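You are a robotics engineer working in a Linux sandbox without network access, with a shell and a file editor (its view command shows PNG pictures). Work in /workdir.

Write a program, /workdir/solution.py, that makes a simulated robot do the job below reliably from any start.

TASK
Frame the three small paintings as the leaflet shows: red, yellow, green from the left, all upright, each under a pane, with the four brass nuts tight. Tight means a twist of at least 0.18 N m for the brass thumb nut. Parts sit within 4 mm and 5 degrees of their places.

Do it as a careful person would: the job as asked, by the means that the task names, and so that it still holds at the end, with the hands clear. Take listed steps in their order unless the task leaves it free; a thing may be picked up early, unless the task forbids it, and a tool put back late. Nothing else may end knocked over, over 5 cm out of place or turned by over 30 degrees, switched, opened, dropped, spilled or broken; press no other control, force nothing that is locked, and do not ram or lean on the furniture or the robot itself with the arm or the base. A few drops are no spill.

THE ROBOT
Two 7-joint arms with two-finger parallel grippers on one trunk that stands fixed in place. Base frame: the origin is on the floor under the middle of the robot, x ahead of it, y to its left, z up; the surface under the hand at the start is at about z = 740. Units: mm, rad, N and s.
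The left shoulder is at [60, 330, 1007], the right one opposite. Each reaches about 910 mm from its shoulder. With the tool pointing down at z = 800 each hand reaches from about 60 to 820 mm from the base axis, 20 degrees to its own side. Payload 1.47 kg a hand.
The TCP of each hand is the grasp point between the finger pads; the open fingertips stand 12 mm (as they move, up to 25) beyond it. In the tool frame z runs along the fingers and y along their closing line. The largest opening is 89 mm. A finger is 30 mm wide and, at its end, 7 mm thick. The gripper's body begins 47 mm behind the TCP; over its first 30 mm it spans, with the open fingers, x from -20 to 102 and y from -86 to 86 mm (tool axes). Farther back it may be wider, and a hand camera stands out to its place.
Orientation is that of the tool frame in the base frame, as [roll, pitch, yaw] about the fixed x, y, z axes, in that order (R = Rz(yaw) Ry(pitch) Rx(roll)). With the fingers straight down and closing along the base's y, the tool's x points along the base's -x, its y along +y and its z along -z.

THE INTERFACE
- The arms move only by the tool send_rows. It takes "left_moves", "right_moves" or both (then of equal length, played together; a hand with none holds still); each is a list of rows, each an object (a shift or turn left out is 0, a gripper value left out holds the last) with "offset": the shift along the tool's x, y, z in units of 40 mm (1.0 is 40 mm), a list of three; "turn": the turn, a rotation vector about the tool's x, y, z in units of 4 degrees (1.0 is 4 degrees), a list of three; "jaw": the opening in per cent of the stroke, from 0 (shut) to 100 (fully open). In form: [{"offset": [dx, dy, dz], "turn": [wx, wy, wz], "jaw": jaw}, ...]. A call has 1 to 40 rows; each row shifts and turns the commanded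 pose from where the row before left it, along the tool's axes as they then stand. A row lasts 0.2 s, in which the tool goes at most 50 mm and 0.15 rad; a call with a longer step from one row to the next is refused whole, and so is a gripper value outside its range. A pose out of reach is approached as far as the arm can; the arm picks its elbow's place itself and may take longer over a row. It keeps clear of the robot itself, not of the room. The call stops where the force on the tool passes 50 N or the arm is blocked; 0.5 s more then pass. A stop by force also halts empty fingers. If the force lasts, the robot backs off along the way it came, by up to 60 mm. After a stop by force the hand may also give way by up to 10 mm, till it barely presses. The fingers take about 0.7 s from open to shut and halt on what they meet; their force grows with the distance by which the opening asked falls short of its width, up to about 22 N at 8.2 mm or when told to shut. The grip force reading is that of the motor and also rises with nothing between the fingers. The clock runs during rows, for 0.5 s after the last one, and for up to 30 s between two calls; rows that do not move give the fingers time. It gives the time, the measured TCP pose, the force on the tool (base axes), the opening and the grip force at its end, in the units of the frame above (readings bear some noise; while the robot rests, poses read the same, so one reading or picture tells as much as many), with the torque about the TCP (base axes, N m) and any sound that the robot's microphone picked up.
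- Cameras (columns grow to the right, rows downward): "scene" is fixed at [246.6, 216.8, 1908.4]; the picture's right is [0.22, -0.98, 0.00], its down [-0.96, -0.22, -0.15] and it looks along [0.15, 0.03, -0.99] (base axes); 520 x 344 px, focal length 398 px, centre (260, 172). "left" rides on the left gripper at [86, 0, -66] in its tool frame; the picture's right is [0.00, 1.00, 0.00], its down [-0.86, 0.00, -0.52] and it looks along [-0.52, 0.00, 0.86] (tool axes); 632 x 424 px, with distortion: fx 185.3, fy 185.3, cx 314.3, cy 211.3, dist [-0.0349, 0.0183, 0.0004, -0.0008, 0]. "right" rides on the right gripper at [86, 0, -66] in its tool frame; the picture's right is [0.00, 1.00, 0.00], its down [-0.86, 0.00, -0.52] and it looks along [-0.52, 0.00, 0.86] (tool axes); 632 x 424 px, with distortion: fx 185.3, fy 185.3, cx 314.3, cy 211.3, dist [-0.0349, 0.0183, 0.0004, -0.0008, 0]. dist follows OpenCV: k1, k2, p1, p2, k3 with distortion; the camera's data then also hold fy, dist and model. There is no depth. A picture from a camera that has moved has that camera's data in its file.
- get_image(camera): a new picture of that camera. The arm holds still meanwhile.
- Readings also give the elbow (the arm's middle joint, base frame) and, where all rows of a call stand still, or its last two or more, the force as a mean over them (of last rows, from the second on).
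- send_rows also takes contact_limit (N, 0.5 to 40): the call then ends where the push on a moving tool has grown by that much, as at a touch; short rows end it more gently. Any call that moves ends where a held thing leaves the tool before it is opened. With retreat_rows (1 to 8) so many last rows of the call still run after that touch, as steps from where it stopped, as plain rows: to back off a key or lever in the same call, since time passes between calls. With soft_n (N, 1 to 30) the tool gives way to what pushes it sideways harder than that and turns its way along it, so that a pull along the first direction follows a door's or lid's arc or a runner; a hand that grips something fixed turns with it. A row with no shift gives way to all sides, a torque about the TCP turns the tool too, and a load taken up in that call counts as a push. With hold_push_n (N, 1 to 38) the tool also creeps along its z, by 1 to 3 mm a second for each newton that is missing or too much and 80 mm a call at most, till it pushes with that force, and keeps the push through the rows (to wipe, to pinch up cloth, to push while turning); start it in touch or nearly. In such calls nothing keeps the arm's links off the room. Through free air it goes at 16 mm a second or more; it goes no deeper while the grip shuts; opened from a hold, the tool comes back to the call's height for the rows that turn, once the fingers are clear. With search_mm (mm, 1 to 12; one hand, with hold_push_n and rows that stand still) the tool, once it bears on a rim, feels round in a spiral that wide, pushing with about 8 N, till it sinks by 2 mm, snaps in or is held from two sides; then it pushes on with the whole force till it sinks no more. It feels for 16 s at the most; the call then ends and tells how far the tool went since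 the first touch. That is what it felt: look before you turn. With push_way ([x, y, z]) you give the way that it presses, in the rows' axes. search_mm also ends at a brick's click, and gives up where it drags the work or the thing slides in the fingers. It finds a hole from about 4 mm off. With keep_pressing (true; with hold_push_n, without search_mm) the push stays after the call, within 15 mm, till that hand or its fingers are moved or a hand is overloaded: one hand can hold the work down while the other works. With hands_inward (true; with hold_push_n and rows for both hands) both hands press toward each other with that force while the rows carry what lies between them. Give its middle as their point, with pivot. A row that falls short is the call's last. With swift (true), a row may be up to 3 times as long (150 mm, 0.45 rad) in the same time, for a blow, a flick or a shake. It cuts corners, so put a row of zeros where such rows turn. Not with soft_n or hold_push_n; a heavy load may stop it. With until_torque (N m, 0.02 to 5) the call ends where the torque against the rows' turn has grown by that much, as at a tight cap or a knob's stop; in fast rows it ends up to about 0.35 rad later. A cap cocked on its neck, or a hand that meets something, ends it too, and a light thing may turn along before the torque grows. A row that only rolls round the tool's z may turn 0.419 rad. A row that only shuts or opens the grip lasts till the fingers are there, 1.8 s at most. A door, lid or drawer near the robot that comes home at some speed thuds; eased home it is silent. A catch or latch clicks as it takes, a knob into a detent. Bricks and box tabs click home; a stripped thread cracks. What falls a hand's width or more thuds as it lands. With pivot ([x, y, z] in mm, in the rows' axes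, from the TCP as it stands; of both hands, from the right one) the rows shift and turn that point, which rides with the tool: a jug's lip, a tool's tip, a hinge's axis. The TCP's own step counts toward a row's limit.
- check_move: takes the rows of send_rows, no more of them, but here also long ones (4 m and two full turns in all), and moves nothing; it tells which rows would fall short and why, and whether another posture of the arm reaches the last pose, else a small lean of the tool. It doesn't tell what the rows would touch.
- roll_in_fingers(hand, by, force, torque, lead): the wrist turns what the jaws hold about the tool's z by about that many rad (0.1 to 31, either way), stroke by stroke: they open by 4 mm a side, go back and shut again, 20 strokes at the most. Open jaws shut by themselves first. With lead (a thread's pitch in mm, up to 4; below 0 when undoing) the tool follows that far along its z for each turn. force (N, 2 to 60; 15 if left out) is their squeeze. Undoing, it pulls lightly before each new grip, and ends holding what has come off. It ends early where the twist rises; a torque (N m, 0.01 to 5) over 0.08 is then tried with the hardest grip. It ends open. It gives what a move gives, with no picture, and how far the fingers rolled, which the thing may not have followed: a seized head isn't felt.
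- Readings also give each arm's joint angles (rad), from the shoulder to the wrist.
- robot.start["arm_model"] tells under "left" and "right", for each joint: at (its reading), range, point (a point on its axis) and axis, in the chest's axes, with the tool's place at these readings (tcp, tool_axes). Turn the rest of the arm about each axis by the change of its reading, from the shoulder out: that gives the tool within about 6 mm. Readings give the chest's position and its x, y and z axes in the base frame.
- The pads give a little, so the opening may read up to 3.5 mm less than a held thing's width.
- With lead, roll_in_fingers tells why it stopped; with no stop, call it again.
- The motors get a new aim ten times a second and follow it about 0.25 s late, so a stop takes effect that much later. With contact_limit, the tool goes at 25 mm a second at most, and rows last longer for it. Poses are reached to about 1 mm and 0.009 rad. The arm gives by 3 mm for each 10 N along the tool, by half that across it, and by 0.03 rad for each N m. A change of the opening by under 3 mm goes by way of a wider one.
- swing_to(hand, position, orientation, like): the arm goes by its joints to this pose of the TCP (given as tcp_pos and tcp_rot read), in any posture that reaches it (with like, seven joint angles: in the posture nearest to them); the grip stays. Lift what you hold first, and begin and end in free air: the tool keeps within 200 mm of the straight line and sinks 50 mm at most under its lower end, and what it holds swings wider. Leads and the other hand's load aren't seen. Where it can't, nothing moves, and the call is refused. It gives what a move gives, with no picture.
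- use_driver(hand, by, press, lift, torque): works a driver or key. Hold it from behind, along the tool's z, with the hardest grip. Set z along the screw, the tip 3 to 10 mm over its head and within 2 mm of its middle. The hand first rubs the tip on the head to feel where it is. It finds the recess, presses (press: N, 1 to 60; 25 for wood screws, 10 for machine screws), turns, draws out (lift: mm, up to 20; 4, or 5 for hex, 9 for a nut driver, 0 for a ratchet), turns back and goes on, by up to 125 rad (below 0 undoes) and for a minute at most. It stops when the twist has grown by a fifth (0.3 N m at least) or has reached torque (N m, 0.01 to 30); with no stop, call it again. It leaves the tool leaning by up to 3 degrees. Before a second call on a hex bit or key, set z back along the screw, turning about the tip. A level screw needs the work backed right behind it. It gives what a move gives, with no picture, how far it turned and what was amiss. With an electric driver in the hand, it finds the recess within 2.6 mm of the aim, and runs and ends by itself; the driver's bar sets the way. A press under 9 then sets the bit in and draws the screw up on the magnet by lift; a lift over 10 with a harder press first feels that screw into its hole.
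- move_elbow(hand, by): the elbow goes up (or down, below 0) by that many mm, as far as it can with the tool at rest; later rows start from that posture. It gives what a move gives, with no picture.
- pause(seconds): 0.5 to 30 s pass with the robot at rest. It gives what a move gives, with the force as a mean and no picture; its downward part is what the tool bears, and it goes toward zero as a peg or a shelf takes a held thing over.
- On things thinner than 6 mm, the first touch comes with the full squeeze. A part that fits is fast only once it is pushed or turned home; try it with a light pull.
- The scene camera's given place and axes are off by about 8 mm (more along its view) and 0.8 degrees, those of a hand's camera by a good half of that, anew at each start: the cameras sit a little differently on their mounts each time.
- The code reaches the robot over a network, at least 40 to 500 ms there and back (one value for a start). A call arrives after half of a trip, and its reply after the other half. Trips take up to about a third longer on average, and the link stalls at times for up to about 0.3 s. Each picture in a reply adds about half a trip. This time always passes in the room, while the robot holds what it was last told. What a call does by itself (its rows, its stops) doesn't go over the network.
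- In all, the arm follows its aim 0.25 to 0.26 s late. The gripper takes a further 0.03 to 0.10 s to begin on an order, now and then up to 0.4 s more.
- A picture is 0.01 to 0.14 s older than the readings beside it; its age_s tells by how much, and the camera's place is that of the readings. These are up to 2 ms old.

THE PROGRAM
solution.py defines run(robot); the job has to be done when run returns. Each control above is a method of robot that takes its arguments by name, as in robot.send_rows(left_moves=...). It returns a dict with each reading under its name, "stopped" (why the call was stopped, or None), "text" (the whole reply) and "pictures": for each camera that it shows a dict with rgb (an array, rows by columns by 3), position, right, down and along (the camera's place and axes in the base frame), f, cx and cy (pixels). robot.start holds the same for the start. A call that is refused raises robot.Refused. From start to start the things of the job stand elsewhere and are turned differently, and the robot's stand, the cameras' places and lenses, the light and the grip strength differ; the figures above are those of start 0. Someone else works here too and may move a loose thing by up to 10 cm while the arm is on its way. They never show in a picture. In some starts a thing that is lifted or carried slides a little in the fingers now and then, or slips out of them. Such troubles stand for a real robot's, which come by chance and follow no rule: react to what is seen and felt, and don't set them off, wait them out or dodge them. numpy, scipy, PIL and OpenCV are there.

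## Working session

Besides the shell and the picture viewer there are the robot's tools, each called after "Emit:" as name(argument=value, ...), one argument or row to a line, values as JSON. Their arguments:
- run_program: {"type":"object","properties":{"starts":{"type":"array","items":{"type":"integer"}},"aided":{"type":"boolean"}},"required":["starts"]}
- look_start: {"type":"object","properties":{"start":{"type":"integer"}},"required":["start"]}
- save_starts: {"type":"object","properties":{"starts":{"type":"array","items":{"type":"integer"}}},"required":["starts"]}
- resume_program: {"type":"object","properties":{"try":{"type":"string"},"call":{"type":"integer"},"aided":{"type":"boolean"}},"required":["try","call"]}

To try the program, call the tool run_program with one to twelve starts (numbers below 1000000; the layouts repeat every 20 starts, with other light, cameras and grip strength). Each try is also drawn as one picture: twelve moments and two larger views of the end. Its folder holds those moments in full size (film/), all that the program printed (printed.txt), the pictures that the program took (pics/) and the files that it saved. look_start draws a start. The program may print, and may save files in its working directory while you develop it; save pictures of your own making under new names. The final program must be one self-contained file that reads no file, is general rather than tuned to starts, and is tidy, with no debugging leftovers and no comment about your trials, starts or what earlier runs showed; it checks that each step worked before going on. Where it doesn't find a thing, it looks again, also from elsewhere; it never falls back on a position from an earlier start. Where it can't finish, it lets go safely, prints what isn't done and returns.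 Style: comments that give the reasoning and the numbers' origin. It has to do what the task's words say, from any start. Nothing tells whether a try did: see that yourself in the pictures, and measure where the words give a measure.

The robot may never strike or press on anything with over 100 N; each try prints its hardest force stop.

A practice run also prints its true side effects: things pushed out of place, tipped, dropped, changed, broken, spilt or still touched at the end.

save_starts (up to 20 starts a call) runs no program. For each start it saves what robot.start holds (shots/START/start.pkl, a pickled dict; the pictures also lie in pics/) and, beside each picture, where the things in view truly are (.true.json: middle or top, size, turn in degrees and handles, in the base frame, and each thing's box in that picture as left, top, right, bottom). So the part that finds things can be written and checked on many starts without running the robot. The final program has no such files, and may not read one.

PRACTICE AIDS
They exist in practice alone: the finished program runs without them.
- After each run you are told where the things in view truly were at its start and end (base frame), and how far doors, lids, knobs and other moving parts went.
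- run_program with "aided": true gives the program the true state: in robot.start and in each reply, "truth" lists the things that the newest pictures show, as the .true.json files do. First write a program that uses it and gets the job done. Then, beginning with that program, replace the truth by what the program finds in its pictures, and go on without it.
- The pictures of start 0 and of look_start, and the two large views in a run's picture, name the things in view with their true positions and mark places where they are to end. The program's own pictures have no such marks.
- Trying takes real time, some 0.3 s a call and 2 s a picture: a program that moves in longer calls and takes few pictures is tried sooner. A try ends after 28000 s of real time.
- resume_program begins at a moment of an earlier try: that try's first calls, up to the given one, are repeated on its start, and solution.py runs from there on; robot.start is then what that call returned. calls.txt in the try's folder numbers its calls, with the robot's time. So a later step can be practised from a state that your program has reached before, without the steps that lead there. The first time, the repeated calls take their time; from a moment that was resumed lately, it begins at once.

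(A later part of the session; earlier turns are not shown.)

```bash
cd /workdir && cat src/g_scout.py
```

```text
# ---------------------------------------------------------------------------
# Going about and looking
# ---------------------------------------------------------------------------

def measure(shape, views, guess, screens):
    """The pose of a part near a rough one. Rails and nuts may lie aslant on a tray's rim."""
    tilts = [(0, 0, 0)]
    if shape.colour in ('wood', 'brass'):
        tilts += [(-20, 0, 0), (20, 0, 0)] + [(0, -20, 0), (0, 20, 0)] * (shape is NUT)
    middle, best = pose(shape.size[2] / 2 * UP), None
    for rise, tilt in itertools.product((0, -7, 7), tilts):
        start = pose(rise * UP) @ guess @ middle @ pose(tilt=tilt) @ inverse(middle)
        fit = refine([Fit(shape.edges, start, LOOSE, screens)], views, (9, 6, 4, 2.5, 1.5, 1.0))
        if best is None or fit.support > best.support:
            best = fit
        if best.support > 0.88:
            break
    return best


def stood_upright(where, views):
    """The painting's pose with its y towards the top: on the middle line the pale bloom is at the top."""
    top = np.array([(x, y, 6) for x in np.linspace(-6, 6, 9) for y in np.linspace(12, 30, 13)])
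    paleness = 0.0
    for view in views:
        points = apply(where, top), apply(where, top * (1, -1, 1))
        seen = view.sees(points[0]) & view.sees(points[1])
        above, below = (sample(view.image, view.project(half))[:, 2] for half in points)
        paleness += (above - below)[seen].sum()
    return where if paleness > 0 else where @ pose(yaw=180)


class Scout:
    """Moves the hands over the table and keeps the Room up to date."""

    def __init__(self, robot):
        self.robot = robot
        self.hands = self.left, self.right = Hand(robot, 'left'), Hand(robot, 'right')
        self.room = Room(self.hands)

    # -- getting about --

    def travel(self, hand, goal, opening=None):
        """Up to a safe height, across, and down to the goal; if need be by a way nearer to the robot."""
        outline = np.vstack([hand.outline(), finger_points(opening or hand.read('width'))])

        def lack(tool):
            return max(0.0, SAFE - apply(tool, outline)[:, 2].min())

        def raised(tool):
            return pose(lack(tool) * UP) @ tool

        def drawn_back(tool, by):
            return pose((-np.clip(tool[0, 3] - 380, 0, by), 0, 0)) @ tool

        if lack(hand.tool()) > 4:
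            hand.rise(lack(hand.tool()))
        start, end, routes = hand.tool(), raised(goal), []
        for by in (0, 40, 80, 130, 190, 260):
            stations = [drawn_back(start, by), drawn_back(end, by), end] if by else [end]
            path = hand.line(start, stations[0], unwound=hand.last_joint())
            for a, b in zip(stations, stations[1:]):
                path += hand.line(a, b)
            path = [raised(tool) for tool in path]
            routes.append((sum(not self.room.clear_of_furniture(apply(tool, outline)) for tool in path), by, path))
            if routes[-1][0] == 0:
                break
        hand.follow(min(routes)[2], opening, rest=0 if lack(goal) else 2)
        if lack(goal):
            # A long move can end 5 mm off, so the way down is a move of its own.
            hand.go(goal, step=25.0)

    def park(self, hand):
        place = tool_pose((330, 560 * hand.outward, 980), 180)
        if apart(hand.tool(), place) > 30:
            self.travel(hand, place, None if hand.part else STROKE)

    def use(self, hand):
        """Only one arm is over the work at a time."""
        self.park(self.right if hand is self.left else self.left)
        return hand

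    def nearest_hand(self, where):
        return min(self.hands, key=lambda hand: np.linalg.norm(where[:3, 3] - hand.shoulder))

    def look(self, hand, tool):
        """A picture from as near to this pose as the arm's reach and the leaflet allow."""
        outline = hand.outline() if hand.part else np.vstack([finger_points(STROKE), BODY_POINTS])
        tool = hand.within_reach(pose(max(0.0, SAFE - apply(tool, outline)[:, 2].min()) * UP) @ tool)
        way = (tool[:3, 3] - hand.shoulder) * (1, 1, 0)
        tool = pose(unit(way) * max(0.0, 190 - np.linalg.norm(way))) @ tool      # the elbow bends no further
        while tool[0, 3] > 400 and not self.room.clear_of_furniture(apply(tool, outline)):
            tool = pose((-10, 0, 0)) @ tool
        excess = hand.wrist(tool) - np.clip(hand.wrist(tool), -WRIST_RANGE, WRIST_RANGE)
        self.travel(hand, tool @ pose(yaw=excess), None if hand.part else STROKE)
        return hand.view()

    def look_from_both_sides(self, hand, shape, where, tool=None):
        """Two pictures 110 mm apart, from just high enough to show all of the part."""
        top = apply(where, shape.size[2] * UP)
        if tool is None:
            tool = min((tool_pose(top, yaw_of(where) + shape.view_yaw + flip) for flip in (0, 180)),
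                       key=lambda tool: abs(hand.wrist(tool)))
        tool = tool_pose(top, yaw_of(tool @ DOWN))
        ahead = apply(inverse(tool), corners(where, shape.solid))[:, 0].max() * 0.45 - 45
        sides = [tool @ pose((ahead, side, -65 - 0.22 * shape.size.max())) for side in (-55, 55)]
        return [self.look(hand, side) for side in sorted(sides, key=lambda side: apart(side, hand.tool()))]

    # -- the first look round --

    def survey(self):
        """Four pictures from high up show the whole table. Then the frame serves to check both cameras."""
        views = [self.look(self.right, tool_pose((480, -330, 1005), 270)),
                 self.look(self.left, tool_pose((480, 560, 1005), 90)),
                 self.look(self.right, tool_pose((480, 20, 1005), 270))]
        views.append(self.look(self.use(self.left), tool_pose((480, 200, 1005), 90)))
        self.map_table(views)
        sheet = Sheet(views, *AREA, TABLE + FRAME_TOP, 3.0)
        self.room.frame = next(candidates(FRAME, sheet, self.allowed(FRAME, sheet), 1))[1]
        self.room.leaflet = find_leaflet(views, self.room.frame)
        first_place = self.room.frame
        self.calibrate(self.left, LEVEL)
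        # Both arms read true to well under a millimetre, so the second may lean on the first one's result.
        self.calibrate(self.use(self.right), (0.7, 0.7, 0.1, 0.01, 0.01, 0.2))
        self.map_table(views)
        self.room.leaflet = find_leaflet(views, first_place)
        # Long before short and paintings before nuts: the one could pass for the other. Panes come later.
        for shape, count in [(p, 1) for p in PAINTINGS] + [(MOUNT, 1), (LONG_RAIL, 2), (SHORT_RAIL, 2), (NUT, 4)]:
            sheet = Sheet(views, *AREA, TABLE + 17, 2.0 if shape is NUT else 3.0, self.room.leaflet)
            self.room.loose += [Part(shape, where) for _, where in candidates(shape, sheet, self.allowed(shape, sheet), count)]

    def map_table(self, views):
        room = self.room
        room.sheet = Sheet(views, *AREA, TABLE, 2.0)
        room.bare = bare_table(room.sheet)
        count, labels, stats, _ = cv2.connectedComponentsWithStats(room.bare)
        large = np.isin(labels, [k for k in range(1, count) if stats[k, cv2.CC_STAT_AREA] > 1500])
        if not large.any():
            raise Trouble('the table is not to be seen')
        room.rim = cv2.convexHull(room.sheet.points[large][:, :2].astype(np.float32))[:, 0]

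    def allowed(self, shape, sheet, but=None):
        """Where to search for a shape: on the table, and not where something else is known to be."""
        room = self.room
        mask = sheet.polygon(widened(room.rim, 20))
        taken = [(part.pose, part.shape) for part in room.loose if part.shape is not shape]
        taken += [(room.frame @ seat.pose, seat.shape) for seat in room.filled
                  if shape is PANE or seat.shape.colour == shape.colour and shape is not MOUNT]
        for where, other in taken:
            mask &= ~sheet.polygon(corners(where, other.solid + [[-2], [2]]))
        return mask

    def calibrate(self, hand, belief):
        """Find how the camera sits on the hand, from pictures of the frame with the hand turned four ways."""
        for _ in range(3):
            centre = apply(self.room.frame, FRAME_TOP * UP)
            bearing = hand.bearing(tool_pose(centre, 0))
            inward = pose(yaw=bearing)[:3, :3] @ (0, -25, 0)
            ways = [(90, (0, 0, 0)), (150, inward), (210, (0, -25, 0)), (270, (0, 0, 0))]
            ways.sort(key=lambda way: way[0] * -np.sign(hand.last_joint()))
            views = [self.look(hand, tool_pose(centre, bearing + yaw, tilt) @ pose((-20, 0, -110))) for yaw, tilt in ways]
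            hand.camera.correction = np.eye(4)
            fit = refine([Fit(FRAME.edges, self.room.frame, belief)], views, (12, 8, 6, 4, 2.5, 1.5, 1, 1), hand.camera)
            # Each picture must agree by itself, or the frame was moved in between.
            if all(support(FRAME.edges, fit.pose, view) > 0.45 for view in views) and fit.support > 0.6:
                self.room.frame = fit.pose
                return
            hand.camera.correction = np.eye(4)
            self.search_frame(hand)
            belief = (10, 10, belief[2], 0.01, 0.01, 10)
        raise Trouble('the frame back is not to be found')

    # -- the frame --

    def track_frame(self, views, screens=()):
        """Fit the frame anew near where it was; tells whether it is there."""
        room = self.room
        if not room.has(MOUNT):
            fit = refine([Fit(FRAME.edges, room.frame, SLIDING, screens)], views)
        else:
            # The mount hides the frame now, and has play on it: it shows roughly where to look for the studs.
            seated = pose(FRAME_TOP * UP)
            screens = list(screens) + [(room.frame @ seat.pose, seat.shape.solid)
                                       for seat in room.filled if seat.entry > FRAME_TOP and seat.shape is not MOUNT]
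            fit = refine([Fit(MOUNT.edges, room.frame @ seated, SLIDING, screens)], views)
            rough = fit.pose @ inverse(seated)
            if abs(corners(rough, FRAME.solid) - corners(room.frame, FRAME.solid)).max() < 2:
                rough = room.frame
            bottom = RAIL_TOP if room.has(SHORT_RAIL) else MOUNT_TOP
            screens = [screen for screen in screens if screen[1][1, 0] < 20 or screen[0][2, 3] > TABLE + STUD_TOP]
            fit.pose = refine([Fit([stud_edges(bottom)], rough, (0.7, 0.7, 0.01, 0.01, 0.01, 0.2), screens)],
                              views, (2.5, 1.5, 1.0)).pose
        there = fit.support > 0.5 and fit.count > 25
        if there:
            room.frame = fit.pose
        return there

    def search_frame(self, hand):
        """Find the frame roughly after it has been moved, looking from higher up and round about."""
        room = self.room
        shape, height = (MOUNT, MOUNT_TOP) if room.has(MOUNT) else (FRAME, FRAME_TOP)
        for aside in (0, 150, -150, 300, -300):
            centre = apply(room.frame, height * UP) + (0, aside, 0)
            view = self.look(hand, tool_pose(centre, 180) @ pose((-20, 0, -220)))
            sheet = Sheet([view], centre - 330, centre + 330, centre[2], 3.0, room.leaflet)
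            score, where = next(candidates(shape, sheet, sheet.polygon(widened(room.rim, 20)), 1))
            if score > 0.6:
                yaw = yaw_of(room.frame) + (yaw_of(where) - yaw_of(room.frame) + 90) % 180 - 90
                room.frame = pose((*where[:2, 3], room.frame[2, 3]), yaw)
                return
        raise Trouble('the frame back is not to be found')

    def locate_frame(self, hand):
        for _ in range(3):
            if self.track_frame(self.look_from_both_sides(hand, FRAME, self.room.frame)):
                return
            self.search_frame(hand)
        raise Trouble('the frame back is not to be found')

    # -- loose parts --

    def inspect(self, hand, part, tool=None):
        """Measure a part from close by; tells whether it is there, or near there."""
        shape, room = part.shape, self.room
        for _ in range(3):
            views = self.look_from_both_sides(hand, shape, part.pose, tool)
            top, span = apply(part.pose, shape.size[2] * UP), shape.size.max() / 2 + 130
            sheet = Sheet(views, top - span, top + span, top[2], 1.5 if span < 200 else 2.5, room.leaflet)
            guesses = [where for score, where in candidates(shape, sheet, self.allowed(shape, sheet), 4) if score > 0.25]
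            guesses.sort(key=lambda where: apart(where, part.pose))
            screens = [(other.pose, other.shape.solid) for other in room.loose if other.shape.size[2] > 10 and other.shape is not shape]
            fits = (measure(shape, views, where, screens) for where in [part.pose] + guesses[:2])
            fit = next((fit for fit in fits if fit.support > shape.least and fit.count > 30
                        and -3 < corners(fit.pose, shape.solid)[:, 2].min() - TABLE < 60), None)
            if fit is None and not guesses:
                return False
            moved = apart(fit.pose if fit else guesses[0], part.pose)
            part.pose = fit.pose if fit else guesses[0]
            if fit and moved < 25:
                if shape in PAINTINGS:
                    part.pose = stood_upright(part.pose, views)
                room.loose = [other for other in room.loose
                              if other is part or other.shape is not shape or apart(other.pose, part.pose) > 20]
                return True
            tool = None
        return False

    def search(self, shape, near):
        """Look over the table, beginning at `near`, until a loose part of this shape is found."""
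        room, tried = self.room, []
        spots = [pose((x, y, TABLE + 17)) for x in (400, 620) for y in range(-420, 721, 190)]
        for spot in [pose((*near[:2, 3], TABLE + 17))] + sorted(spots, key=lambda spot: apart(spot, near)):
            hand = self.use(self.nearest_hand(spot))
            view = self.look(hand, tool_pose(spot[:3, 3], 180) @ pose((0, 0, -120 - shape.size.max() / 3)))
            sheet = Sheet([view], spot[:3, 3] - 300, spot[:3, 3] + 300, spot[2, 3], 2.0, room.leaflet)
            for score, where in candidates(shape, sheet, self.allowed(shape, sheet), 3):
                if score > 0.3 and all(apart(where, other) > 25 for other in tried):
                    tried.append(where)
                    part = Part(shape, where)
                    if self.inspect(self.use(self.nearest_hand(where)), part):
                        room.loose.append(part)
                        return
        raise Trouble(f'no {shape.name} is to be found')
```

```bash
cd /workdir && cat src/h_job.py dev/hook.py dev/build.py dev/vt.py dev/lay.py
```

```text
# ---------------------------------------------------------------------------
# The job
# ---------------------------------------------------------------------------

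TIGHT = 0.27                 # N m: half as much again as is asked for
# Where a part is tried, in mm beside its seat: the arm's own scatter often does it at the second go.
TRIES = [(0, 0), (0, 0), (0.7, 0), (-0.7, 0), (0, 0.7), (0, -0.7)]


class Job(Scout):

    def do(self):
        self.survey()
        for step in STEPS:
            failures = 0
            while any(seat not in self.room.filled for seat in step):
                try:
                    self.make_workable()
                    self.fill(*self.choose([seat for seat in step if seat not in self.room.filled]))
                except Trouble as trouble:
                    failures += 1
                    if failures > 3 + 2 * len(step):
                        raise
                    print(f'Trying again: {trouble}.')
                    self.empty_hands()

    def choose(self, seats):
        """The part and seat that are easiest to bring together."""
        room = self.room
        for shape in dict.fromkeys(seat.shape for seat in seats):
            if not any(part.shape is shape for part in room.loose):
                # A pane is hard to see from afar, but is likely to lie near where the paintings lay.
                self.search(shape, room.rests[-1].pose if room.rests else room.frame)
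        pairs = [(part, seat) for seat in seats for part in room.loose if part.shape is seat.shape]
        return min(pairs, key=lambda pair: room.direct(*pair).cost)

    def fill(self, part, seat):
        """Bring the part into its seat, if need be by way of the table and the other hand."""
        room = self.room
        for _ in range(5):
            self.find_again(part, room.plan(part, seat))
            if seat.holds(room.frame, part.pose) and part.shape is not NUT:
                break
            move = room.plan(part, seat)
            if np.isinf(move.cost):
                raise Trouble(f'no hand can bring the {part.shape.name} to its place')
            self.pick(part, move)
            if move.seat is None:
                self.set_down(move.hand, move.goal)
                continue
            self.insert(move.hand, seat, inverse(room.frame) @ move.goal)
            if part.shape is NUT:
                self.tighten(move.hand, seat)
                break
            if part.shape.holds is PLATE_HOLDS:
                self.bed_down(move.hand, seat)
                break
        else:
            raise Trouble(f'the {part.shape.name} does not go into its place')
        room.loose.remove(part)
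        room.filled.append(seat)

    def find_again(self, part, move):
        """A close look by the hand that is likely to take the part."""
        hand = self.use(move.hand or self.nearest_hand(part.pose))
        if not self.inspect(hand, part, part.pose @ move.grip.tool if move.hand else None):
            self.room.loose.remove(part)
            self.search(part.shape, part.pose)
            raise Trouble(f'a {part.shape.name} was not where it had been')

    # -- taking and putting down --

    def pick(self, part, move):
        hand, grip, shape = self.use(move.hand), move.grip, part.shape
        fingers = finger_points(grip.width)
        self.travel(hand, part.pose @ grip.tool @ pose((0, 0, -shape.depth - 22)), grip.width + 14)
        fit = refine([Fit(shape.edges, part.pose, (2, 2, 0.3, 0.5, 0.5, 1))], [hand.view()], (4, 2.5, 1.5, 1.0))
        if fit.support < 0.3:
            raise Trouble(f'the {shape.name} has moved')
        part.pose = fit.pose
        goal = part.pose @ grip.tool
        hand.align(goal @ pose((0, 0, -shape.depth - 2)), fingers, 0.8)
        short = hand.feel(goal[:3, 3] - hand.tool()[:3, 3], 4)
        if short > max(1.2, shape.depth - 5.5):
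            hand.rise(15)
            raise Trouble(f'the fingers met something beside the {shape.name}')
        if shape.depth < 6:
            hand.align(goal, fingers, 0.5, tries=4)
        hand.jaw(0)
        if abs(hand.read('width') - grip.width) > 3:
            hand.jaw(grip.width + 14)
            raise Trouble(f'the fingers did not close on the {shape.name} as they should')
        # The pads centre the part and square it up; along them it stays as it lay.
        slip = inverse(hand.tool()) @ goal
        hand.part, hand.grip_width = part, hand.read('width')
        hand.held = pose(slip[:3, 3] * (1, 0, 1), tilt=turn_of(slip) * (0, 1, 0)) @ inverse(grip.tool)
        if lean_of(part.pose) < 4 and apart(part.pose, self.room.frame) > 170:
            self.room.rests.append(Part(shape, pose(part.pose[:3, 3], yaw_of(part.pose))))
        hand.go(pose(8 * UP) @ hand.tool(), step=4.0, rest=0)

    def set_down(self, hand, where):
        """Lower the held part until it, or a fingertip, touches."""
        goal = where @ inverse(hand.held)
        self.travel(hand, pose(20 * UP) @ goal)
        hand.align(pose(8 * UP) @ goal, finger_points(hand.grip_width), 1.0)
        hand.feel(-16 * UP, 3)
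        hand.release()

    def empty_hands(self):
        for hand in self.hands:
            if hand.part:
                grip = Grip(hand.part.shape, 0, 0, 0)
                grip.tool = inverse(hand.held)
                move = self.room.by_way_of_table(hand.part, None, [Move(0, hand, grip)])
                try:
                    self.set_down(hand, move.goal if move.hand else hand.part.pose)
                except Trouble as trouble:
                    print(f'While putting a part down: {trouble}.')

    # -- seating --

    def sight(self, hand, placed):
        """One picture of the held part and the frame, from beside the seat so that the frame shows."""
        shape, room = hand.part.shape, self.room
        for _ in range(2):
            tool = room.frame @ placed @ inverse(hand.held)
            view = self.look(hand, tool @ pose((-90 if shape is MOUNT else -45, 0, 0)))
            # Between the pads a part can slide along x and z and turn about y; little else.
            turn = abs(hand.held[:3, :3].T)
            belief = np.r_[turn @ (1.5, 0.3, 0.5), turn @ (0.7, 2, 0.7)]
            for looseness, radii in ((1, (3, 2, 1.5, 1.0)), (3, (10, 7, 4, 2.5, 1.5, 1.0))):
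                fit = refine([Fit(shape.edges, view.tool @ hand.held, belief * looseness)], [view], radii)
                if fit.support > shape.least:
                    hand.held = inverse(view.tool) @ fit.pose
                    break
            if self.track_frame([view], [(view.tool @ hand.held, shape.solid)]):
                return
            self.search_frame(hand)
        raise Trouble('the frame is not where it was')

    def insert(self, hand, seat, placed):
        """Lower the held part into the seat (placed: its pose there, in the frame's axes) and let go.

        The play is 1 mm and the arm is good to half of that, so a part that stops on a rim or a stud
        is lifted and tried again.
        """
        shape, room = seat.shape, self.room

        def height():
            return (inverse(room.frame) @ hand.tool() @ hand.held)[2, 3]

        for _ in range(3):
            self.sight(hand, placed)
            outline = corners(hand.held, shape.solid)
            tool = room.frame @ placed @ inverse(hand.held)
            if np.isinf(room.pose_cost(hand, pose((-3, 0, 0)) @ tool, hand.grip_width)) and hand.stretch(tool) > REACH + 5:
                raise Trouble(f'the place of the {shape.name} is out of reach')
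            # The fingers stop on the frame; a plate drops the rest of the way. A nut stays on top of its stud.
            below_tips = apply(tool, finger_points(hand.grip_width))[:, 2].min() - (room.frame @ placed)[2, 3]
            end = STUD_TOP - 1 if shape is NUT else max(placed[2, 3], FRAME_TOP - below_tips)
            start = max(seat.entry, end) + (3 if shape.size[0] > 100 else 2)
            self.travel(hand, pose((start + 8 - placed[2, 3]) * UP) @ tool)
            for aside in TRIES:
                shift = np.r_[aside, start - placed[2, 3]] + 0.3 * seat.lean_to
                hand.align(room.frame @ pose(shift) @ placed @ inverse(hand.held), outline, 0.4)
                hand.feel((end - 1.5 - height()) * UP, 2.5)
                if end + 1.5 < height() < seat.entry - 5:
                    # It is on the studs, and rubs on them or on its neighbour.
                    hand.go(pose(room.frame[:3, :3] @ seat.lean_to * 0.7 + UP) @ hand.tool(), rest=0)
                    hand.feel((end - 1.5 - height()) * UP, 7)
                if height() < end + (0.8 if shape.holds is PLATE_HOLDS else 1.7):
                    if shape is not NUT:
                        hand.release()
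                    return
                hand.go(pose((start - height()) * UP) @ hand.tool(), step=8.0, rest=0)
        raise Trouble(f'the {shape.name} does not go into its place')

    def touch(self, hand, where, width):
        """The height above the table of what lies under the fingers near `where`."""
        self.travel(hand, pose((fingertip(width) + 14) * UP) @ where, width)
        hand.align(pose((fingertip(width) + 7) * UP) @ where, [(0, 0, 0)], 1.0)
        hand.feel(-14 * UP, 3)
        return hand.tips() - self.room.frame[2, 3]

    def bed_down(self, hand, seat):
        """See by touch that a plate lies flat in its pocket. One that hangs on the rim is pushed in."""
        room, shape = self.room, seat.shape
        top = room.frame @ seat.pose @ pose(shape.size[2] * UP)
        reach = hand.tool()[:3, 3] - top[:3, 3]
        tool = tool_pose(top[:3, 3] + reach * (1, 1, 0), yaw_of(hand.tool() @ DOWN))
        for attempt in range(5):
            excess = self.touch(hand, tool, 26) - seat.pose[2, 3] - shape.size[2]
            if abs(excess) < 1.1:
                return
            if excess < 0:
                raise Trouble(f'the {shape.name} is not in its pocket')
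            # Fingers that shut just above the frame, down to the plate's size, centre it over the pocket.
            width, yaws = (shape.size[1], (0, 180)) if attempt % 2 else (shape.size[0], (90, 270))
            tools = [room.frame @ tool_pose((seat.pose[0, 3], 0, FRAME_TOP + 0.5 + fingertip(width)), yaw) for yaw in yaws]
            squeeze = hand.within_reach(min(tools, key=lambda tool: room.pose_cost(hand, tool, width)))
            self.travel(hand, pose(14 * UP) @ squeeze, width + 12)
            hand.align(pose(5 * UP) @ squeeze, finger_points(width), 0.5)
            if hand.feel(squeeze[:3, 3] - hand.tool()[:3, 3], 3) < 1.5:
                hand.jaw(width - 1)
                hand.jaw(width + 12)
        raise Trouble(f'the {shape.name} does not lie flat in its pocket')

    def tighten(self, hand, seat):
        """Run the held nut down its stud: 7 turns of a thread of 1 mm pitch."""
        part, hand.part = hand.part, None
        part.pose = hand.tool() @ hand.held
        for _ in range(4):
            hand.reply = self.robot.roll_in_fingers(hand=hand.side, by=25.0, lead=1.0, torque=TIGHT)
            if hand.reply['stopped']:
                break
        top = self.room.frame @ seat.pose @ pose(NUT.size[2] * UP)
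        excess = self.touch(hand, tool_pose(top[:3, 3], yaw_of(hand.tool() @ DOWN)), 14) - RAIL_TOP - NUT.size[2]
        if abs(excess) > 1.5:
            raise Trouble('the nut did not run down its stud')

    # -- moving the frame --

    def make_workable(self):
        """If a stud is out of both hands' reach, or too near the leaflet, slide the frame a little."""
        room = self.room
        if room.workable(room.frame):
            return
        shift, swept, blocking = room.frame_shift()
        for part in blocking:
            self.find_again(part, Move(np.inf))
            move = room.by_way_of_table(part, None, keep_free=widened(swept[:, :2], 10))
            if np.isinf(move.cost):
                raise Trouble(f'there is no other place for the {part.shape.name} that lies before the frame')
            self.pick(part, move)
            self.set_down(move.hand, move.goal)
        hand = self.use(self.nearest_hand(room.frame))
        aim = room.frame[:3, 3] + shift
        self.locate_frame(hand)
        body = Part(FRAME, room.frame)
        grip = min(grips_of(FRAME), key=lambda grip: sum(
            room.pose_cost(hand, pose(by) @ room.frame @ grip.tool, grip.width) for by in (0 * shift, shift)) + grip.cost)
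        goal = body.pose @ grip.tool
        self.travel(hand, pose(25 * UP) @ goal, grip.width + 14)
        hand.align(pose((FRAME.depth + 2) * UP) @ goal, finger_points(grip.width), 1.0)
        if hand.feel(goal[:3, 3] - hand.tool()[:3, 3], 4) > FRAME.depth - 3.2:
            raise Trouble('the fingers found no hold on the frame')
        hand.jaw(0)
        before = hand.tool()
        hand.feel((aim - room.frame[:3, 3]) * (1, 1, 0), 15)
        room.frame = pose((hand.tool() - before)[:3, 3] * (1, 1, 0)) @ room.frame
        hand.jaw(grip.width + 14)
        self.locate_frame(hand)

    def finish(self):
        self.empty_hands()
        for hand in self.hands:
            self.park(hand)


def run(robot):
    job = Job(robot)
    try:
        job.do()
    except (Trouble, robot.Refused) as trouble:
        missing = [seat.shape.name for step in STEPS for seat in step if seat not in job.room.filled]
        print(f'Stopped: {trouble}. Not in place: {", ".join(missing)}.')
    else:
        print('The three paintings are framed and the four nuts are tight.')
    job.finish()


# ======================= development hook (not part of the final program) =======================
import pickle, time, traceback, sys, functools
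np.set_printoptions(precision=2, suppress=True, linewidth=220)
LOG = []; TRUTH = {}; STATE = dict(job=None, depth=0, stack=[])
NAMES = {'frame back': FRAME, 'window mount': MOUNT, 'acrylic pane': PANE, 'brass thumb nut': NUT, 'short frame rail': SHORT_RAIL,
         'long frame rail': LONG_RAIL, **{p.name: p for p in PAINTINGS}}
LINES = []
def say(*a):
    job = STATE['job']; t = max(h.reply['clock'] for h in job.hands) if job else 0
    LINES.append('%6.1f ' % t + '  ' * len(STATE['stack']) + ' '.join(str(x) for x in a))
def P(w): return '(%.1f %.1f %.1f y%.1f t%.1f)' % (*w[:3, 3], yaw_of(w), lean_of(w))
def vs(shape, w):
    ts = [t for t in (LOG[-1]['truth'] or []) if NAMES.get(t['name']) is shape] if LOG else []
    if not ts: return ''
    c = apply(w, (25 if shape is FRAME else shape.size[2] / 2) * UP); t = min(ts, key=lambda t: np.linalg.norm(c - t['centre']))
    m = 360 if shape in PAINTINGS else 180
    return 'TRUE-ERR %s yaw %.1f tilt %d' % ((c - t['centre']).round(1), 0 if shape is NUT else (yaw_of(w) - t['yaw'] + m / 2) % m - m / 2, t['tilt'])
def wrap(cls, name, before=None, after=None):
    f = getattr(cls, name)
    @functools.wraps(f)
    def g(self, *a, **k):
        if before: say(name, before(self, *a, **k))
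        STATE['stack'].append(name)
        try: r = f(self, *a, **k)
        except Trouble as e:
            say('TROUBLE', e); raise
        finally: STATE['stack'].pop()
        if after:
            m = after(self, r, *a, **k)
            if m is not None: say(name, '->', m)
        return r
    setattr(cls, name, g)
def _view(self):
    r = self.robot.get_image(camera=self.side); pic = r['pictures'][self.side]
    v = View(pic, self.camera, self.tool(), self.read('width')); job = STATE['job']
    LOG.append(dict(side=self.side, pic={k: x for k, x in pic.items() if k != 'rgb'}, tool=self.tool(), width=self.read('width'), truth=r.get('truth'),
                    stack=list(STATE['stack']), corr=self.camera.correction.copy(), off=self.camera.offset(), frame=job.room.frame,
                    held=(self.part.shape.name, self.held.copy()) if self.part else None, filled=[(s.shape.name, s.pose) for s in job.room.filled],
                    loose=[(p.shape.name, p.pose) for p in job.room.loose], leaflet=job.room.leaflet))
    v.number = len(LOG)
    return v
Hand.view = _view
_refine = refine
def refine(fits, views, radii=(6, 4, 2.5, 1.5, 1.0), camera=None):
    f = _refine(fits, views, radii, camera)
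    if STATE['stack'] and STATE['stack'][-1] in ('pick', 'sight', 'track_frame', 'calibrate'):
        d = inverse(f.start) @ f.pose
        say('fit', f.edges[0].material, '#', [v.number for v in views], 'sup %.2f n %d' % (f.support, f.count), 'moved', d[:3, 3], turn_of(d))
    return f
_measure = measure
def measure(shape, views, guess, screens):
    f = _measure(shape, views, guess, screens); say('measure #', [v.number for v in views], P(f.pose), 'sup %.2f n %d' % (f.support, f.count), vs(shape, f.pose)); return f
_send = Hand.send
def send(self, rows, **o):
    try: return _send(self, rows, **o)
    finally:
        j = self.read('joint angles'); st = self.reply['stopped']
        extra = [l for l in self.reply['text'].split('\n') if any(w in l for w in ('sound', 'hear', 'leant', 'short'))]
        if (st and 'as much as was asked' not in st) or extra or abs(j[6]) > 2.85 and self.reply['clock'] > 15: say('!!', self.side, st, extra, j, P(self.tool() @ DOWN))
Hand.send = send
_align = Hand.align
def align(self, goal, points, tolerance, tries=8):
    t = self.reply['clock']; _align(self, goal, points, tolerance, tries); e = inverse(goal) @ self.tool()
    say('align %.1fs' % (self.reply['clock'] - t), 'miss %.2f' % np.linalg.norm(apply(goal, points) - apply(self.tool(), points), axis=1).max(), e[:3, 3], turn_of(e))
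Hand.align = align
wrap(Hand, 'feel', after=lambda s, r, way, force: 'left %.1f of %.1f tips %.1f part %s F %s T %s %s' % (r, np.linalg.norm(way), s.tips(), (s.tool() @ s.held)[:3, 3].round(1) if s.part else '', s.read('wrist_force'), s.read('torque'), 'stop' if s.reply['stopped'] else ''))
wrap(Hand, 'jaw', after=lambda s, r, w: '%.0f: w %.1f f %.0f tips %.1f F %s' % (w, s.read('width'), s.read('gripper_force'), s.tips(), s.read('wrist_force')))
wrap(Job, 'calibrate', lambda s, h, b: h.side, lambda s, r, h, b: '%s %s %s %s' % (h.camera.correction[:3, 3], turn_of(h.camera.correction), P(s.room.frame), vs(FRAME, s.room.frame)))
wrap(Job, 'survey', None, lambda s, r: 'leaflet %s ' % P(s.room.leaflet) + ' '.join(p.shape.name[:5] + P(p.pose) for p in s.room.loose))
wrap(Job, 'track_frame', None, lambda s, r, *a: '%s %s %s' % (r, P(s.room.frame), vs(FRAME, s.room.frame)))
wrap(Job, 'search_frame', lambda s, h: h.side)
wrap(Job, 'locate_frame', lambda s, h: h.side)
wrap(Job, 'inspect', lambda s, h, p, *a: '%s %s %s' % (h.side, p.shape.name, P(p.pose)), lambda s, r, *a: None if r else 'NOT FOUND')
wrap(Job, 'search', lambda s, sh, near: sh.name)
wrap(Job, 'fill', lambda s, p, seat: '===== %s %s' % (p.shape.name, seat.pose[:3, 3]))
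wrap(Job, 'pick', lambda s, p, m: '%s cost %.1f grip %s goal %s %s j %s' % (m.hand.side, m.cost, P(m.grip.tool @ DOWN), P(m.goal), 'seat' if m.seat else 'RELAY', m.hand.read('joint angles')))
wrap(Job, 'set_down', lambda s, h, w: P(w))
wrap(Job, 'sight', None, lambda s, r, h, placed: '%s %s elbow %s' % (P(h.tool() @ h.held), vs(h.part.shape, h.tool() @ h.held), h.read('elbow')))
wrap(Job, 'insert', lambda s, *a: '')
wrap(Job, 'touch', None, lambda s, r, *a: '%.1f' % r)
wrap(Job, 'bed_down', lambda s, *a: '')
wrap(Job, 'tighten', lambda s, *a: '')
wrap(Room, 'frame_shift', None, lambda s, r: '%s blocking %s' % (r[0], [p.shape.name for p in r[2]]))
_run = run
_init = Job.__init__
def __init(self, robot): _init(self, robot); STATE['job'] = self
Job.__init__ = __init
class Spy:
    def __init__(s, r): s.r = r
    def __getattr__(s, n): return getattr(s.r, n)
    def roll_in_fingers(s, **k):
        r = s.r.roll_in_fingers(**k); h = k['hand']
        say('roll', k['by'], r['stopped'], r.get('fingers rolled'), r.get('strokes'), r[h + '_tcp_pos'], r[h + '_joint angles'][6], r[h + '_width'],
            [l for l in r['text'].split('\n') if not l.startswith(('left_', 'right_', 'chest', 'clock', 'stopped', 'fingers', 'strokes', 'truth'))][:6])
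        return r
def run(robot):
    t0 = time.time()
    try: _run(Spy(robot))
    except BaseException: say(traceback.format_exc()); print(traceback.format_exc()[-600:])
    finally:
        say('END real %.0f s' % (time.time() - t0)); print(LINES[-1])
        open('trace.txt', 'w').write('\n'.join(LINES) + '\n'); pickle.dump(LOG, open('log.pkl', 'wb'))
import glob,sys
def source(): return '\n\n'.join(open(f).read() for f in sorted(glob.glob('/workdir/src/*.py')))
if __name__=='__main__':
    s=source()
    if 'final' not in sys.argv: s+=open('/workdir/dev/hook.py').read()+''.join('\n'+a for a in sys.argv[1:])+'\n'
    compile(s,'s','exec'); open('/workdir/solution.py','w').write(s)
import sys,time; sys.path.insert(0,'dev')
from data import *; import build
exec(compile(build.source(),'sol','exec'))
np.set_printoptions(precision=2,suppress=True,linewidth=200)
SH={'frame back':FRAME,'window mount':MOUNT,'acrylic pane':PANE,'brass thumb nut':NUT,'short frame rail':SHORT_RAIL,'long frame rail':LONG_RAIL,**{p.name:p for p in PAINTINGS}}
def toolpose(read,side):
    T=np.eye(4); T[:3,:3]=Rotation.from_euler('xyz',read[side+'_tcp_rot']).as_matrix(); T[:3,3]=read[side+'_tcp_pos']; return T
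def views_of(s,run='008'):
    L,T=load(s,run); cams={'left':Camera(),'right':Camera()}
    for l in L: l['view']=View(l['pic'],cams[l['side']],toolpose(l['read'],l['side']),l['read'][l['side']+'_width'])
    return L,T,cams
def tpose(t):
    return pose((*t['centre'][:2],t['centre'][2]-t['size'][2]/2),t['yaw'])
def draw(view,fits,zoom=3,radius=1.5,crop=None):
    im=cv2.resize(view.lens['rgb'],None,fx=zoom,fy=zoom,interpolation=cv2.INTER_CUBIC); allp=[]
    for f in fits:
        for e in f.edges:
            P,n,q,ok=trace(view,e,f.pose,radius,f.screens)
            if not len(P): continue
            px=view.project(P); allp.append(px)
            for a,b,g,nn in zip(px,q,ok,n):
                c=(0,0,255) if not g else (0,255,0) if abs((a-b)@nn)<.7 else (255,0,255)
                cv2.circle(im,tuple((((a+.5)*zoom-.5)*16).astype(int).tolist()),20,c,-1,cv2.LINE_AA,4)
    if crop:
        c=(np.vstack(allp).mean(0)*zoom).astype(int) if allp else np.array([316,212])*zoom
        x=int(np.clip(c[0]-crop[0]//2,0,im.shape[1]-crop[0])); y=int(np.clip(c[1]-crop[1]//2,0,im.shape[0]-crop[1])); im=im[y:y+crop[1],x:x+crop[0]]
    return im
def sheet(ims,n,name='t'):
    ims=list(ims)
    while len(ims)%n: ims.append(ims[0]*0)
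    cv2.imwrite(f'view/{name}.png',np.vstack([np.hstack(ims[i:i+n]) for i in range(0,len(ims),n)])[:,:,::-1])
def desc(f): return '%s yaw %.2f tilt %s sup %.2f n %d'%(f.pose[:3,3],yaw_of(f.pose),tilt_of(f.pose)[:2],f.support,f.count)
def calib(L,T,cams,show=False):
    for side,names in(('left',('frame back','window mount')),('right',[p.name for p in PAINTINGS])):
        V=[l['view'] for l in L if l['side']==side and l['name'] in('cal','survey')]
        ts=[t for t in T if t['name'] in names]
        F=[Fit(SH[t['name']].edges,tpose(t),LEVEL) for t in ts]; t0=time.time()
        refine(F,V,(8,6,4,2.5,1.5,1,1),cams[side])
        if show:
            print(side,cams[side].correction[:3,3],turn_of(cams[side].correction),'%.1fs'%(time.time()-t0))
            for f,t in zip(F,ts): print('    ',t['name'][:6],f.pose[:3,3]-tpose(t)[:3,3],'%.2f'%((yaw_of(f.pose)-t['yaw']+180)%360-180),'%.2f'%f.support,f.count)
import sys,json; sys.path.insert(0,'dev')
from cam0 import *
def truth(s):
    th={}
    for c in ['scene','left','right']:
        for t in json.load(open(f'shots/{s}/pics/000_{c}.true.json'))['things']: th[(t['name'],tuple(t['centre']))]=t
    return list(th.values())
if __name__=='__main__':
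  ims=[]
  for s in range(20):
    d=pickle.load(open(f'shots/{s}/start.pkl','rb')); T=truth(s)
    f=[t for t in T if t['name']=='frame back'][0]; R=Rot.from_euler('z',f['yaw'],degrees=True).as_matrix()[:2,:2]; c=np.array(f['centre'][:2])
    dist=lambda p:(int(np.hypot(p[0]-60,p[1]-330)),int(np.hypot(p[0]-60,p[1]+330)))
    print(s,'studs',[dist(c+R@[a*133,b*60]) for a in(-1,1) for b in(-1,1)],'pockets',[dist(c+R@[a*82,0]) for a in(-1,0,1)])
    im=rectify(d['pictures']['left'],[600,130],-np.pi/2,740,900,760,.42)
    cv2.putText(im,str(s),(3,15),0,.6,(255,0,0),2)
    for x in range(300,1000,100): cv2.line(im,(0,int((980-x)*.42)),(10,int((980-x)*.42)),(255,0,0))
    ims.append(im)
  cv2.imwrite('view/t.png',np.vstack([np.hstack(ims[i*5:i*5+5]) for i in range(4)])[:,:,::-1])
```

```bash
cd /workdir && ls runs && ls runs/012_start0 runs/012_start0/pics | head -60 && cut -c1-220 runs/012_start3/trace.txt | head -120
```

```text
002_start1
003_start0
004_start0
005_start0
006_start0
007_start0
008_start1
008_start10
008_start13
008_start15
008_start16
008_start3
008_start4
008_start7
009_start1
009_start10
009_start19
010_start0
010_start9
011_start0
012_start0
012_start13
012_start3
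runs/012_start0:
calls.txt
film
film.png
log.pkl
pics
printed.txt
solution.py
trace.txt

runs/012_start0/pics:
000_left.json
000_left.png
000_right.json
000_right.png
000_scene.json
000_scene.png
002_right.json
002_right.png
005_left.json
005_left.png
007_right.json
007_right.png
011_left.json
011_left.png
014_left.json
014_left.png
016_left.json
016_left.png
019_left.json
019_left.png
021_left.json
021_left.png
025_right.json
025_right.png
028_right.json
028_right.png
030_right.json
030_right.png
033_right.json
033_right.png
037_left.json
037_left.png
040_left.json
040_left.png
045_right.json
045_right.png
060_right.json
060_right.png
114_right.json
114_right.png
172_right.json
172_right.png
229_right.json
229_right.png
231_right.json
231_right.png
235_right.json
235_right.png
248_right.json
  17.9   calibrate left
  35.3     fit dark # [5, 6, 7, 8] sup 0.89 n 663 moved [-4.08  0.33  0.05] [ 0.    0.   -0.37]
  35.3     fit dark # [5] sup 0.93 n 183 moved [ 0.  0. -0.] [-0. -0. -0.]
  35.3     fit dark # [6] sup 0.94 n 165 moved [-0. -0. -0.] [-0.  0.  0.]
  35.3     fit dark # [7] sup 0.88 n 153 moved [0. 0. 0.] [ 0. -0. -0.]
  35.3     fit dark # [8] sup 0.82 n 162 moved [-0. -0.  0.] [ 0.  0. -0.]
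  35.3   calibrate -> [ 5.2   0.56 -2.34] [-0.2   0.29  0.22] (587.0 112.2 740.1 y15.6 t0.0) TRUE-ERR [-0.   0.2  0.1] yaw -0.4 tilt 0
  40.0   calibrate right
  56.3     fit dark # [9, 10, 11, 12] sup 0.86 n 669 moved [-0.07  0.12 -0.01] [0.   0.   0.37]
  56.3     fit dark # [9] sup 0.85 n 172 moved [ 0. -0.  0.] [ 0. -0.  0.]
  56.3     fit dark # [10] sup 0.86 n 171 moved [ 0.  0. -0.] [0. 0. 0.]
  56.3     fit dark # [11] sup 0.92 n 164 moved [-0.  0.  0.] [-0.  0. -0.]
  56.3     fit dark # [12] sup 0.81 n 162 moved [-0. -0.  0.] [ 0.  0. -0.]
  56.3   calibrate -> [0.06 0.7  6.64] [ 0.06 -0.11 -0.38] (586.9 112.3 740.0 y16.0 t0.0) TRUE-ERR [-0.1  0.3  0. ] yaw 0.0 tilt 0
  56.3 survey -> leaflet (860.2 172.0 744.0 y-10.0 t30.0) red p(636.0 -175.0 751.0 y89.2 t0.0) yello(636.0 -262.0 751.0 y89.2 t0.0) green(636.0 -88.0 751.0 y-90.0 t0.0) windo(633.0 404.0 753.0 y-4.1 t0.0) long (651.0 623
  56.3 fill ===== yellow painting [ 0.  0. 14.]
  56.3   inspect right yellow painting (636.0 -262.0 751.0 y89.2 t0.0)
  73.6     measure # [13, 14] (635.7 -261.8 754.6 y90.1 t0.8) sup 0.87 n 125 TRUE-ERR [0.7 0.2 0.6] yaw -179.9 tilt 0
  73.6   pick right cost 0.0 grip (0.0 0.0 24.6 y-90.0 t0.0) goal (586.9 112.3 754.0 y16.0 t0.0) seat j [0.672, 0.515, -0.726, 1.885, 0.429, 0.899, -0.244]
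  79.2     fit print # [15] sup 1.00 n 72 moved [-0.13  0.62  0.68] [ 0.4 -0.3 -0. ]
  84.3     align 5.1s miss 0.65 [ 0.01  0.49 -0.31] [ 0.03 -0.16  0.07]
  86.1     feel -> left 0.3 of 6.7 tips 759.6 part  F [0.3, 0.2, -0.2] T [0.0, 0.01, 0.0] 
  89.6     align 3.5s miss 0.63 [ 0.28  0.14 -0.  ] [-0.09  0.24 -0.34]
  91.5     jaw -> 0: w 51.9 f 28 tips 756.6 F [-1.0, 0.7, 0.1]
  92.9   insert 
  98.5       fit print # [16] sup 1.00 n 48 moved [0.07 0.15 0.31] [ 0.28 -0.47 -0.11]
  98.5         fit dark # [16] sup 0.80 n 146 moved [-0.07 -0.15  0.  ] [0.   0.   0.01]
  98.5       track_frame -> True (586.9 112.1 740.0 y16.0 t0.0) TRUE-ERR [-0.1  0.1  0. ] yaw 0.0 tilt 0
  98.5     sight -> (601.5 70.4 810.8 y15.6 t0.7) TRUE-ERR [-0.5  1.4  1.8] yaw -0.4 tilt 1 elbow [253.4, -160.8, 1159.3]
 105.4     align 2.4s miss 0.50 [ 0.43 -0.01 -0.19] [0.01 0.03 0.  ]
 106.9     feel -> left 4.3 of 4.7 tips 766.8 part [586.8 112.6 765.8] F [0.6, 0.5, 0.4] T [0.0, -0.02, 0.02] stop
 113.7     align 5.8s miss 0.51 [-0.46 -0.16  0.01] [0.13 0.03 0.  ]
 115.0     feel -> left 4.3 of 4.5 tips 766.8 part [587.1 112.3 765.8] F [-0.3, 0.3, 0.2] T [-0.05, 0.01, 0.0] stop
 121.8     align 5.8s miss 0.58 [-0.29  0.34  0.3 ] [0.01 0.2  0.12]
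 123.3     feel -> left 4.2 of 4.2 tips 766.6 part [588.3 111.8 765.7] F [-0.7, 0.0, 1.4] T [-0.02, 0.04, 0.0] stop
 129.2     align 5.0s miss 0.54 [-0.49 -0.09  0.01] [-0.1   0.2  -0.17]
 130.6     feel -> left 4.5 of 4.5 tips 767.0 part [586.3 111.5 766. ] F [0.7, -0.4, 0.4] T [-0.03, 0.03, -0.01] stop
 137.5     align 6.0s miss 0.58 [-0.2   0.12  0.51] [0.01 0.03 0.  ]
 138.9     feel -> left 1.7 of 4.0 tips 764.3 part [586.5 112.6 763.2] F [0.8, 2.2, 0.2] T [0.07, -0.06, -0.04] 
 140.1     jaw -> 64: w 64.2 f 0 tips 765.5 F [0.8, -1.2, 0.4]
 140.1   bed_down 
 147.0       align 2.3s miss 1.10 [ 0.9  -0.57  0.29] [ 0.03 -0.   -0.06]
 148.7       feel -> left 6.8 of 14.0 tips 759.5 part  F [-1.0, -0.2, 0.6] T [-0.02, -0.01, -0.03] stop
 148.7     touch -> 19.5
 148.7 fill ===== red painting [-82.   0.  14.]
 148.7   inspect right red painting (636.0 -175.0 751.0 y89.2 t0.0)
 156.7     measure # [17, 18] (635.4 -174.7 754.8 y90.0 t0.4) sup 0.92 n 133 TRUE-ERR [0.4 0.2 0.8] yaw -180.0 tilt 0
 156.7   pick right cost 0.0 grip (0.0 0.0 24.6 y-90.0 t0.0) goal (508.0 89.5 754.0 y16.0 t0.0) seat j [0.759, 0.534, -0.665, 1.829, 0.403, 0.923, -0.075]
 160.5     fit print # [19] sup 1.00 n 72 moved [-0.13  0.74  0.62] [ 0.31 -0.17  0.07]
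 163.4     align 2.9s miss 0.87 [-0.21 -0.74 -0.02] [-0.04  0.01 -0.11]
 165.1     feel -> left 0.6 of 6.5 tips 760.2 part  F [0.3, -0.5, -0.2] T [-0.01, -0.01, 0.0] 
 167.7     align 2.6s miss 0.54 [0.15 0.29 0.38] [-0.04 -0.04 -0.11]
 169.5     jaw -> 0: w 52.1 f 28 tips 756.3 F [-0.2, -0.4, 0.6]
 170.9   insert 
 176.4       fit print # [20] sup 1.00 n 48 moved [0.14 0.68 0.08] [ 0.27 -0.52  0.24]
 176.4         fit dark # [20] sup 0.80 n 121 moved [ 0.01  0.19 -0.  ] [ 0.    0.   -0.02]
 176.4       track_frame -> True (586.8 112.3 740.0 y16.0 t0.0) TRUE-ERR [-0.2  0.3  0. ] yaw -0.0 tilt 0
 176.4     sight -> (521.3 46.8 811.6 y16.0 t0.7) TRUE-ERR [0.2 1.7 1.6] yaw 0.0 tilt 1 elbow [197.5, -182.1, 1224.9]
 182.1     align 2.4s miss 0.20 [-0.02 -0.07  0.07] [-0.04  0.14  0.04]
 183.5     feel -> left 4.0 of 4.1 tips 766.6 part [507.4  89.8 765.9] F [0.3, -0.5, 1.1] T [-0.02, 0.02, -0.07] stop
 188.0     align 3.5s miss 0.39 [0.22 0.2  0.06] [-0.04  0.14  0.04]
 189.4     feel -> left 4.0 of 4.1 tips 766.6 part [507.8  90.  765.9] F [-0.7, -0.8, 0.5] T [-0.06, 0.02, -0.02] stop
 196.2     align 5.8s miss 0.46 [-0.09 -0.17 -0.33] [-0.04  0.14  0.04]
 197.6     feel -> left 3.9 of 4.5 tips 766.5 part [508.5  90.  765.8] F [-0.1, 0.3, 0.4] T [-0.03, 0.03, -0.03] stop
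 203.2     align 4.7s miss 0.46 [-0.13 -0.44 -0.03] [-0.09  0.14  0.04]
 204.6     feel -> left 3.9 of 4.2 tips 766.5 part [507.   89.4 765.8] F [1.1, 0.0, 0.7] T [-0.03, -0.02, 0.02] stop
 212.5     align 7.0s miss 0.48 [ 0.05  0.15 -0.34] [ 0.08 -0.15  0.16]
 214.3     feel -> left 1.8 of 4.5 tips 764.3 part [507.7  90.2 763.7] F [-0.3, 0.3, 0.6] T [0.02, 0.0, 0.02] stop
 215.5     jaw -> 64: w 64.0 f 0 tips 766.4 F [-0.1, -0.3, 0.5]
 215.5   bed_down 
 221.3       align 1.2s miss 0.96 [ 0.26  0.18 -0.9 ] [-0.15  0.17 -0.  ]
 223.1       feel -> left 5.5 of 14.0 tips 759.4 part  F [-1.0, 0.5, 1.3] T [-0.03, -0.01, 0.0] stop
 223.1     touch -> 19.3
 223.1 fill ===== green painting [82.  0. 14.]
 229.2   inspect left green painting (636.0 -88.0 751.0 y-90.0 t0.0)
 235.6     measure # [21, 22] (635.4 -87.8 754.8 y-90.1 t0.4) sup 0.91 n 131 TRUE-ERR [0.4 0.2 0.8] yaw -0.1 tilt 0
 235.6   pick left cost 1.9 grip (0.0 -20.0 24.6 y-90.0 t0.0) goal (665.7 134.9 754.0 y16.0 t0.0) seat j [0.946, 1.086, -0.552, 0.834, 0.499, 1.325, 0.529]
 239.6     fit print # [23] sup 1.00 n 72 moved [0.18 0.5  0.6 ] [ 0.32  0.18 -0.04]
 244.9     align 5.3s miss 1.02 [ 0.23 -0.36 -0.86] [0.01 0.01 0.13]
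 246.6     feel -> left -1.0 of 7.3 tips 758.8 part  F [-0.3, -0.3, -0.3] T [0.02, -0.01, -0.02] 
 250.1     align 3.5s miss 0.70 [ 0.32  0.03 -0.46] [0.01 0.3  0.01]
 251.9     jaw -> 0: w 0.1 f 22 tips 759.2 F [1.4, 2.6, 6.5]
 253.9     jaw -> 66: w 65.5 f 0 tips 763.7 F [-0.4, 0.0, -0.1]
 253.9     TROUBLE the fingers did not close on the green painting as they should
 253.9   TROUBLE the fingers did not close on the green painting as they should
 253.9 fill ===== green painting [82.  0. 14.]
 253.9   inspect left green painting (635.9 -88.0 755.4 y-90.2 t0.1)
 259.5     measure # [24, 25] (637.4 -84.5 754.7 y-92.3 t0.4) sup 0.95 n 137 TRUE-ERR [ 0.4 -0.6  0.7] yaw -0.3 tilt 0
 259.5   pick left cost 1.9 grip (0.0 -20.0 24.6 y-90.0 t0.0) goal (665.7 134.9 754.0 y16.0 t0.0) seat j [0.925, 1.101, -0.529, 0.792, 0.478, 1.34, 0.543]
 263.3     fit print # [26] sup 1.00 n 72 moved [-0.07  0.34  0.63] [0.17 0.04 0.02]
 268.4     align 5.1s miss 0.90 [ 0.28 -0.54 -0.41] [-0.09  0.13 -0.12]
 270.2     feel -> left -0.7 of 6.8 tips 758.7 part  F [0.6, -0.3, 0.0] T [0.01, 0.03, 0.02] 
 273.8     align 3.6s miss 0.85 [0.28 0.12 0.69] [-0.09  0.13 -0.01]
 275.6     jaw -> 0: w 51.9 f 28 tips 756.4 F [0.7, 0.2, 0.3]
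 277.0   insert 
 282.8       fit print # [27] sup 1.00 n 48 moved [0.22 0.45 0.02] [ 0.41 -0.33 -0.58]
 282.8         fit dark # [27] sup 0.94 n 84 moved [0.37 0.36 0.  ] [-0.    0.   -0.36]
 282.8       track_frame -> True (587.1 112.8 740.0 y15.6 t0.0) TRUE-ERR [0.1 0.8 0. ] yaw -0.4 tilt 0
 282.8     sight -> (679.2 91.5 809.7 y15.0 t0.7) TRUE-ERR [0.2 1.4 1.7] yaw 0.0 tilt 1 elbow [265.3, 150.5, 1124.7]
 292.2     align 6.1s miss 0.60 [-0.03 -0.31 -0.26] [-0.25  0.04 -0.19]
 294.0     feel -> left 1.4 of 4.8 tips 764.1 part [666.3 135.  762.9] F [-0.7, -0.5, 0.1] T [0.0, -0.01, -0.01] stop
 295.1     jaw -> 64: w 64.0 f 0 tips 766.5 F [-1.0, -0.8, 0.3]
 295.1   bed_down 
 301.6       align 2.4s miss 1.19 [ 0.11 -0.38 -1.12] [-0.09 -0.11 -0.  ]
 303.4       feel -> left 5.3 of 14.0 tips 759.4 part  F [0.7, 0.2, 1.1] T [0.0, 0.01, -0.01] stop
 303.4     touch -> 19.3
 309.0 END real 376 s
```

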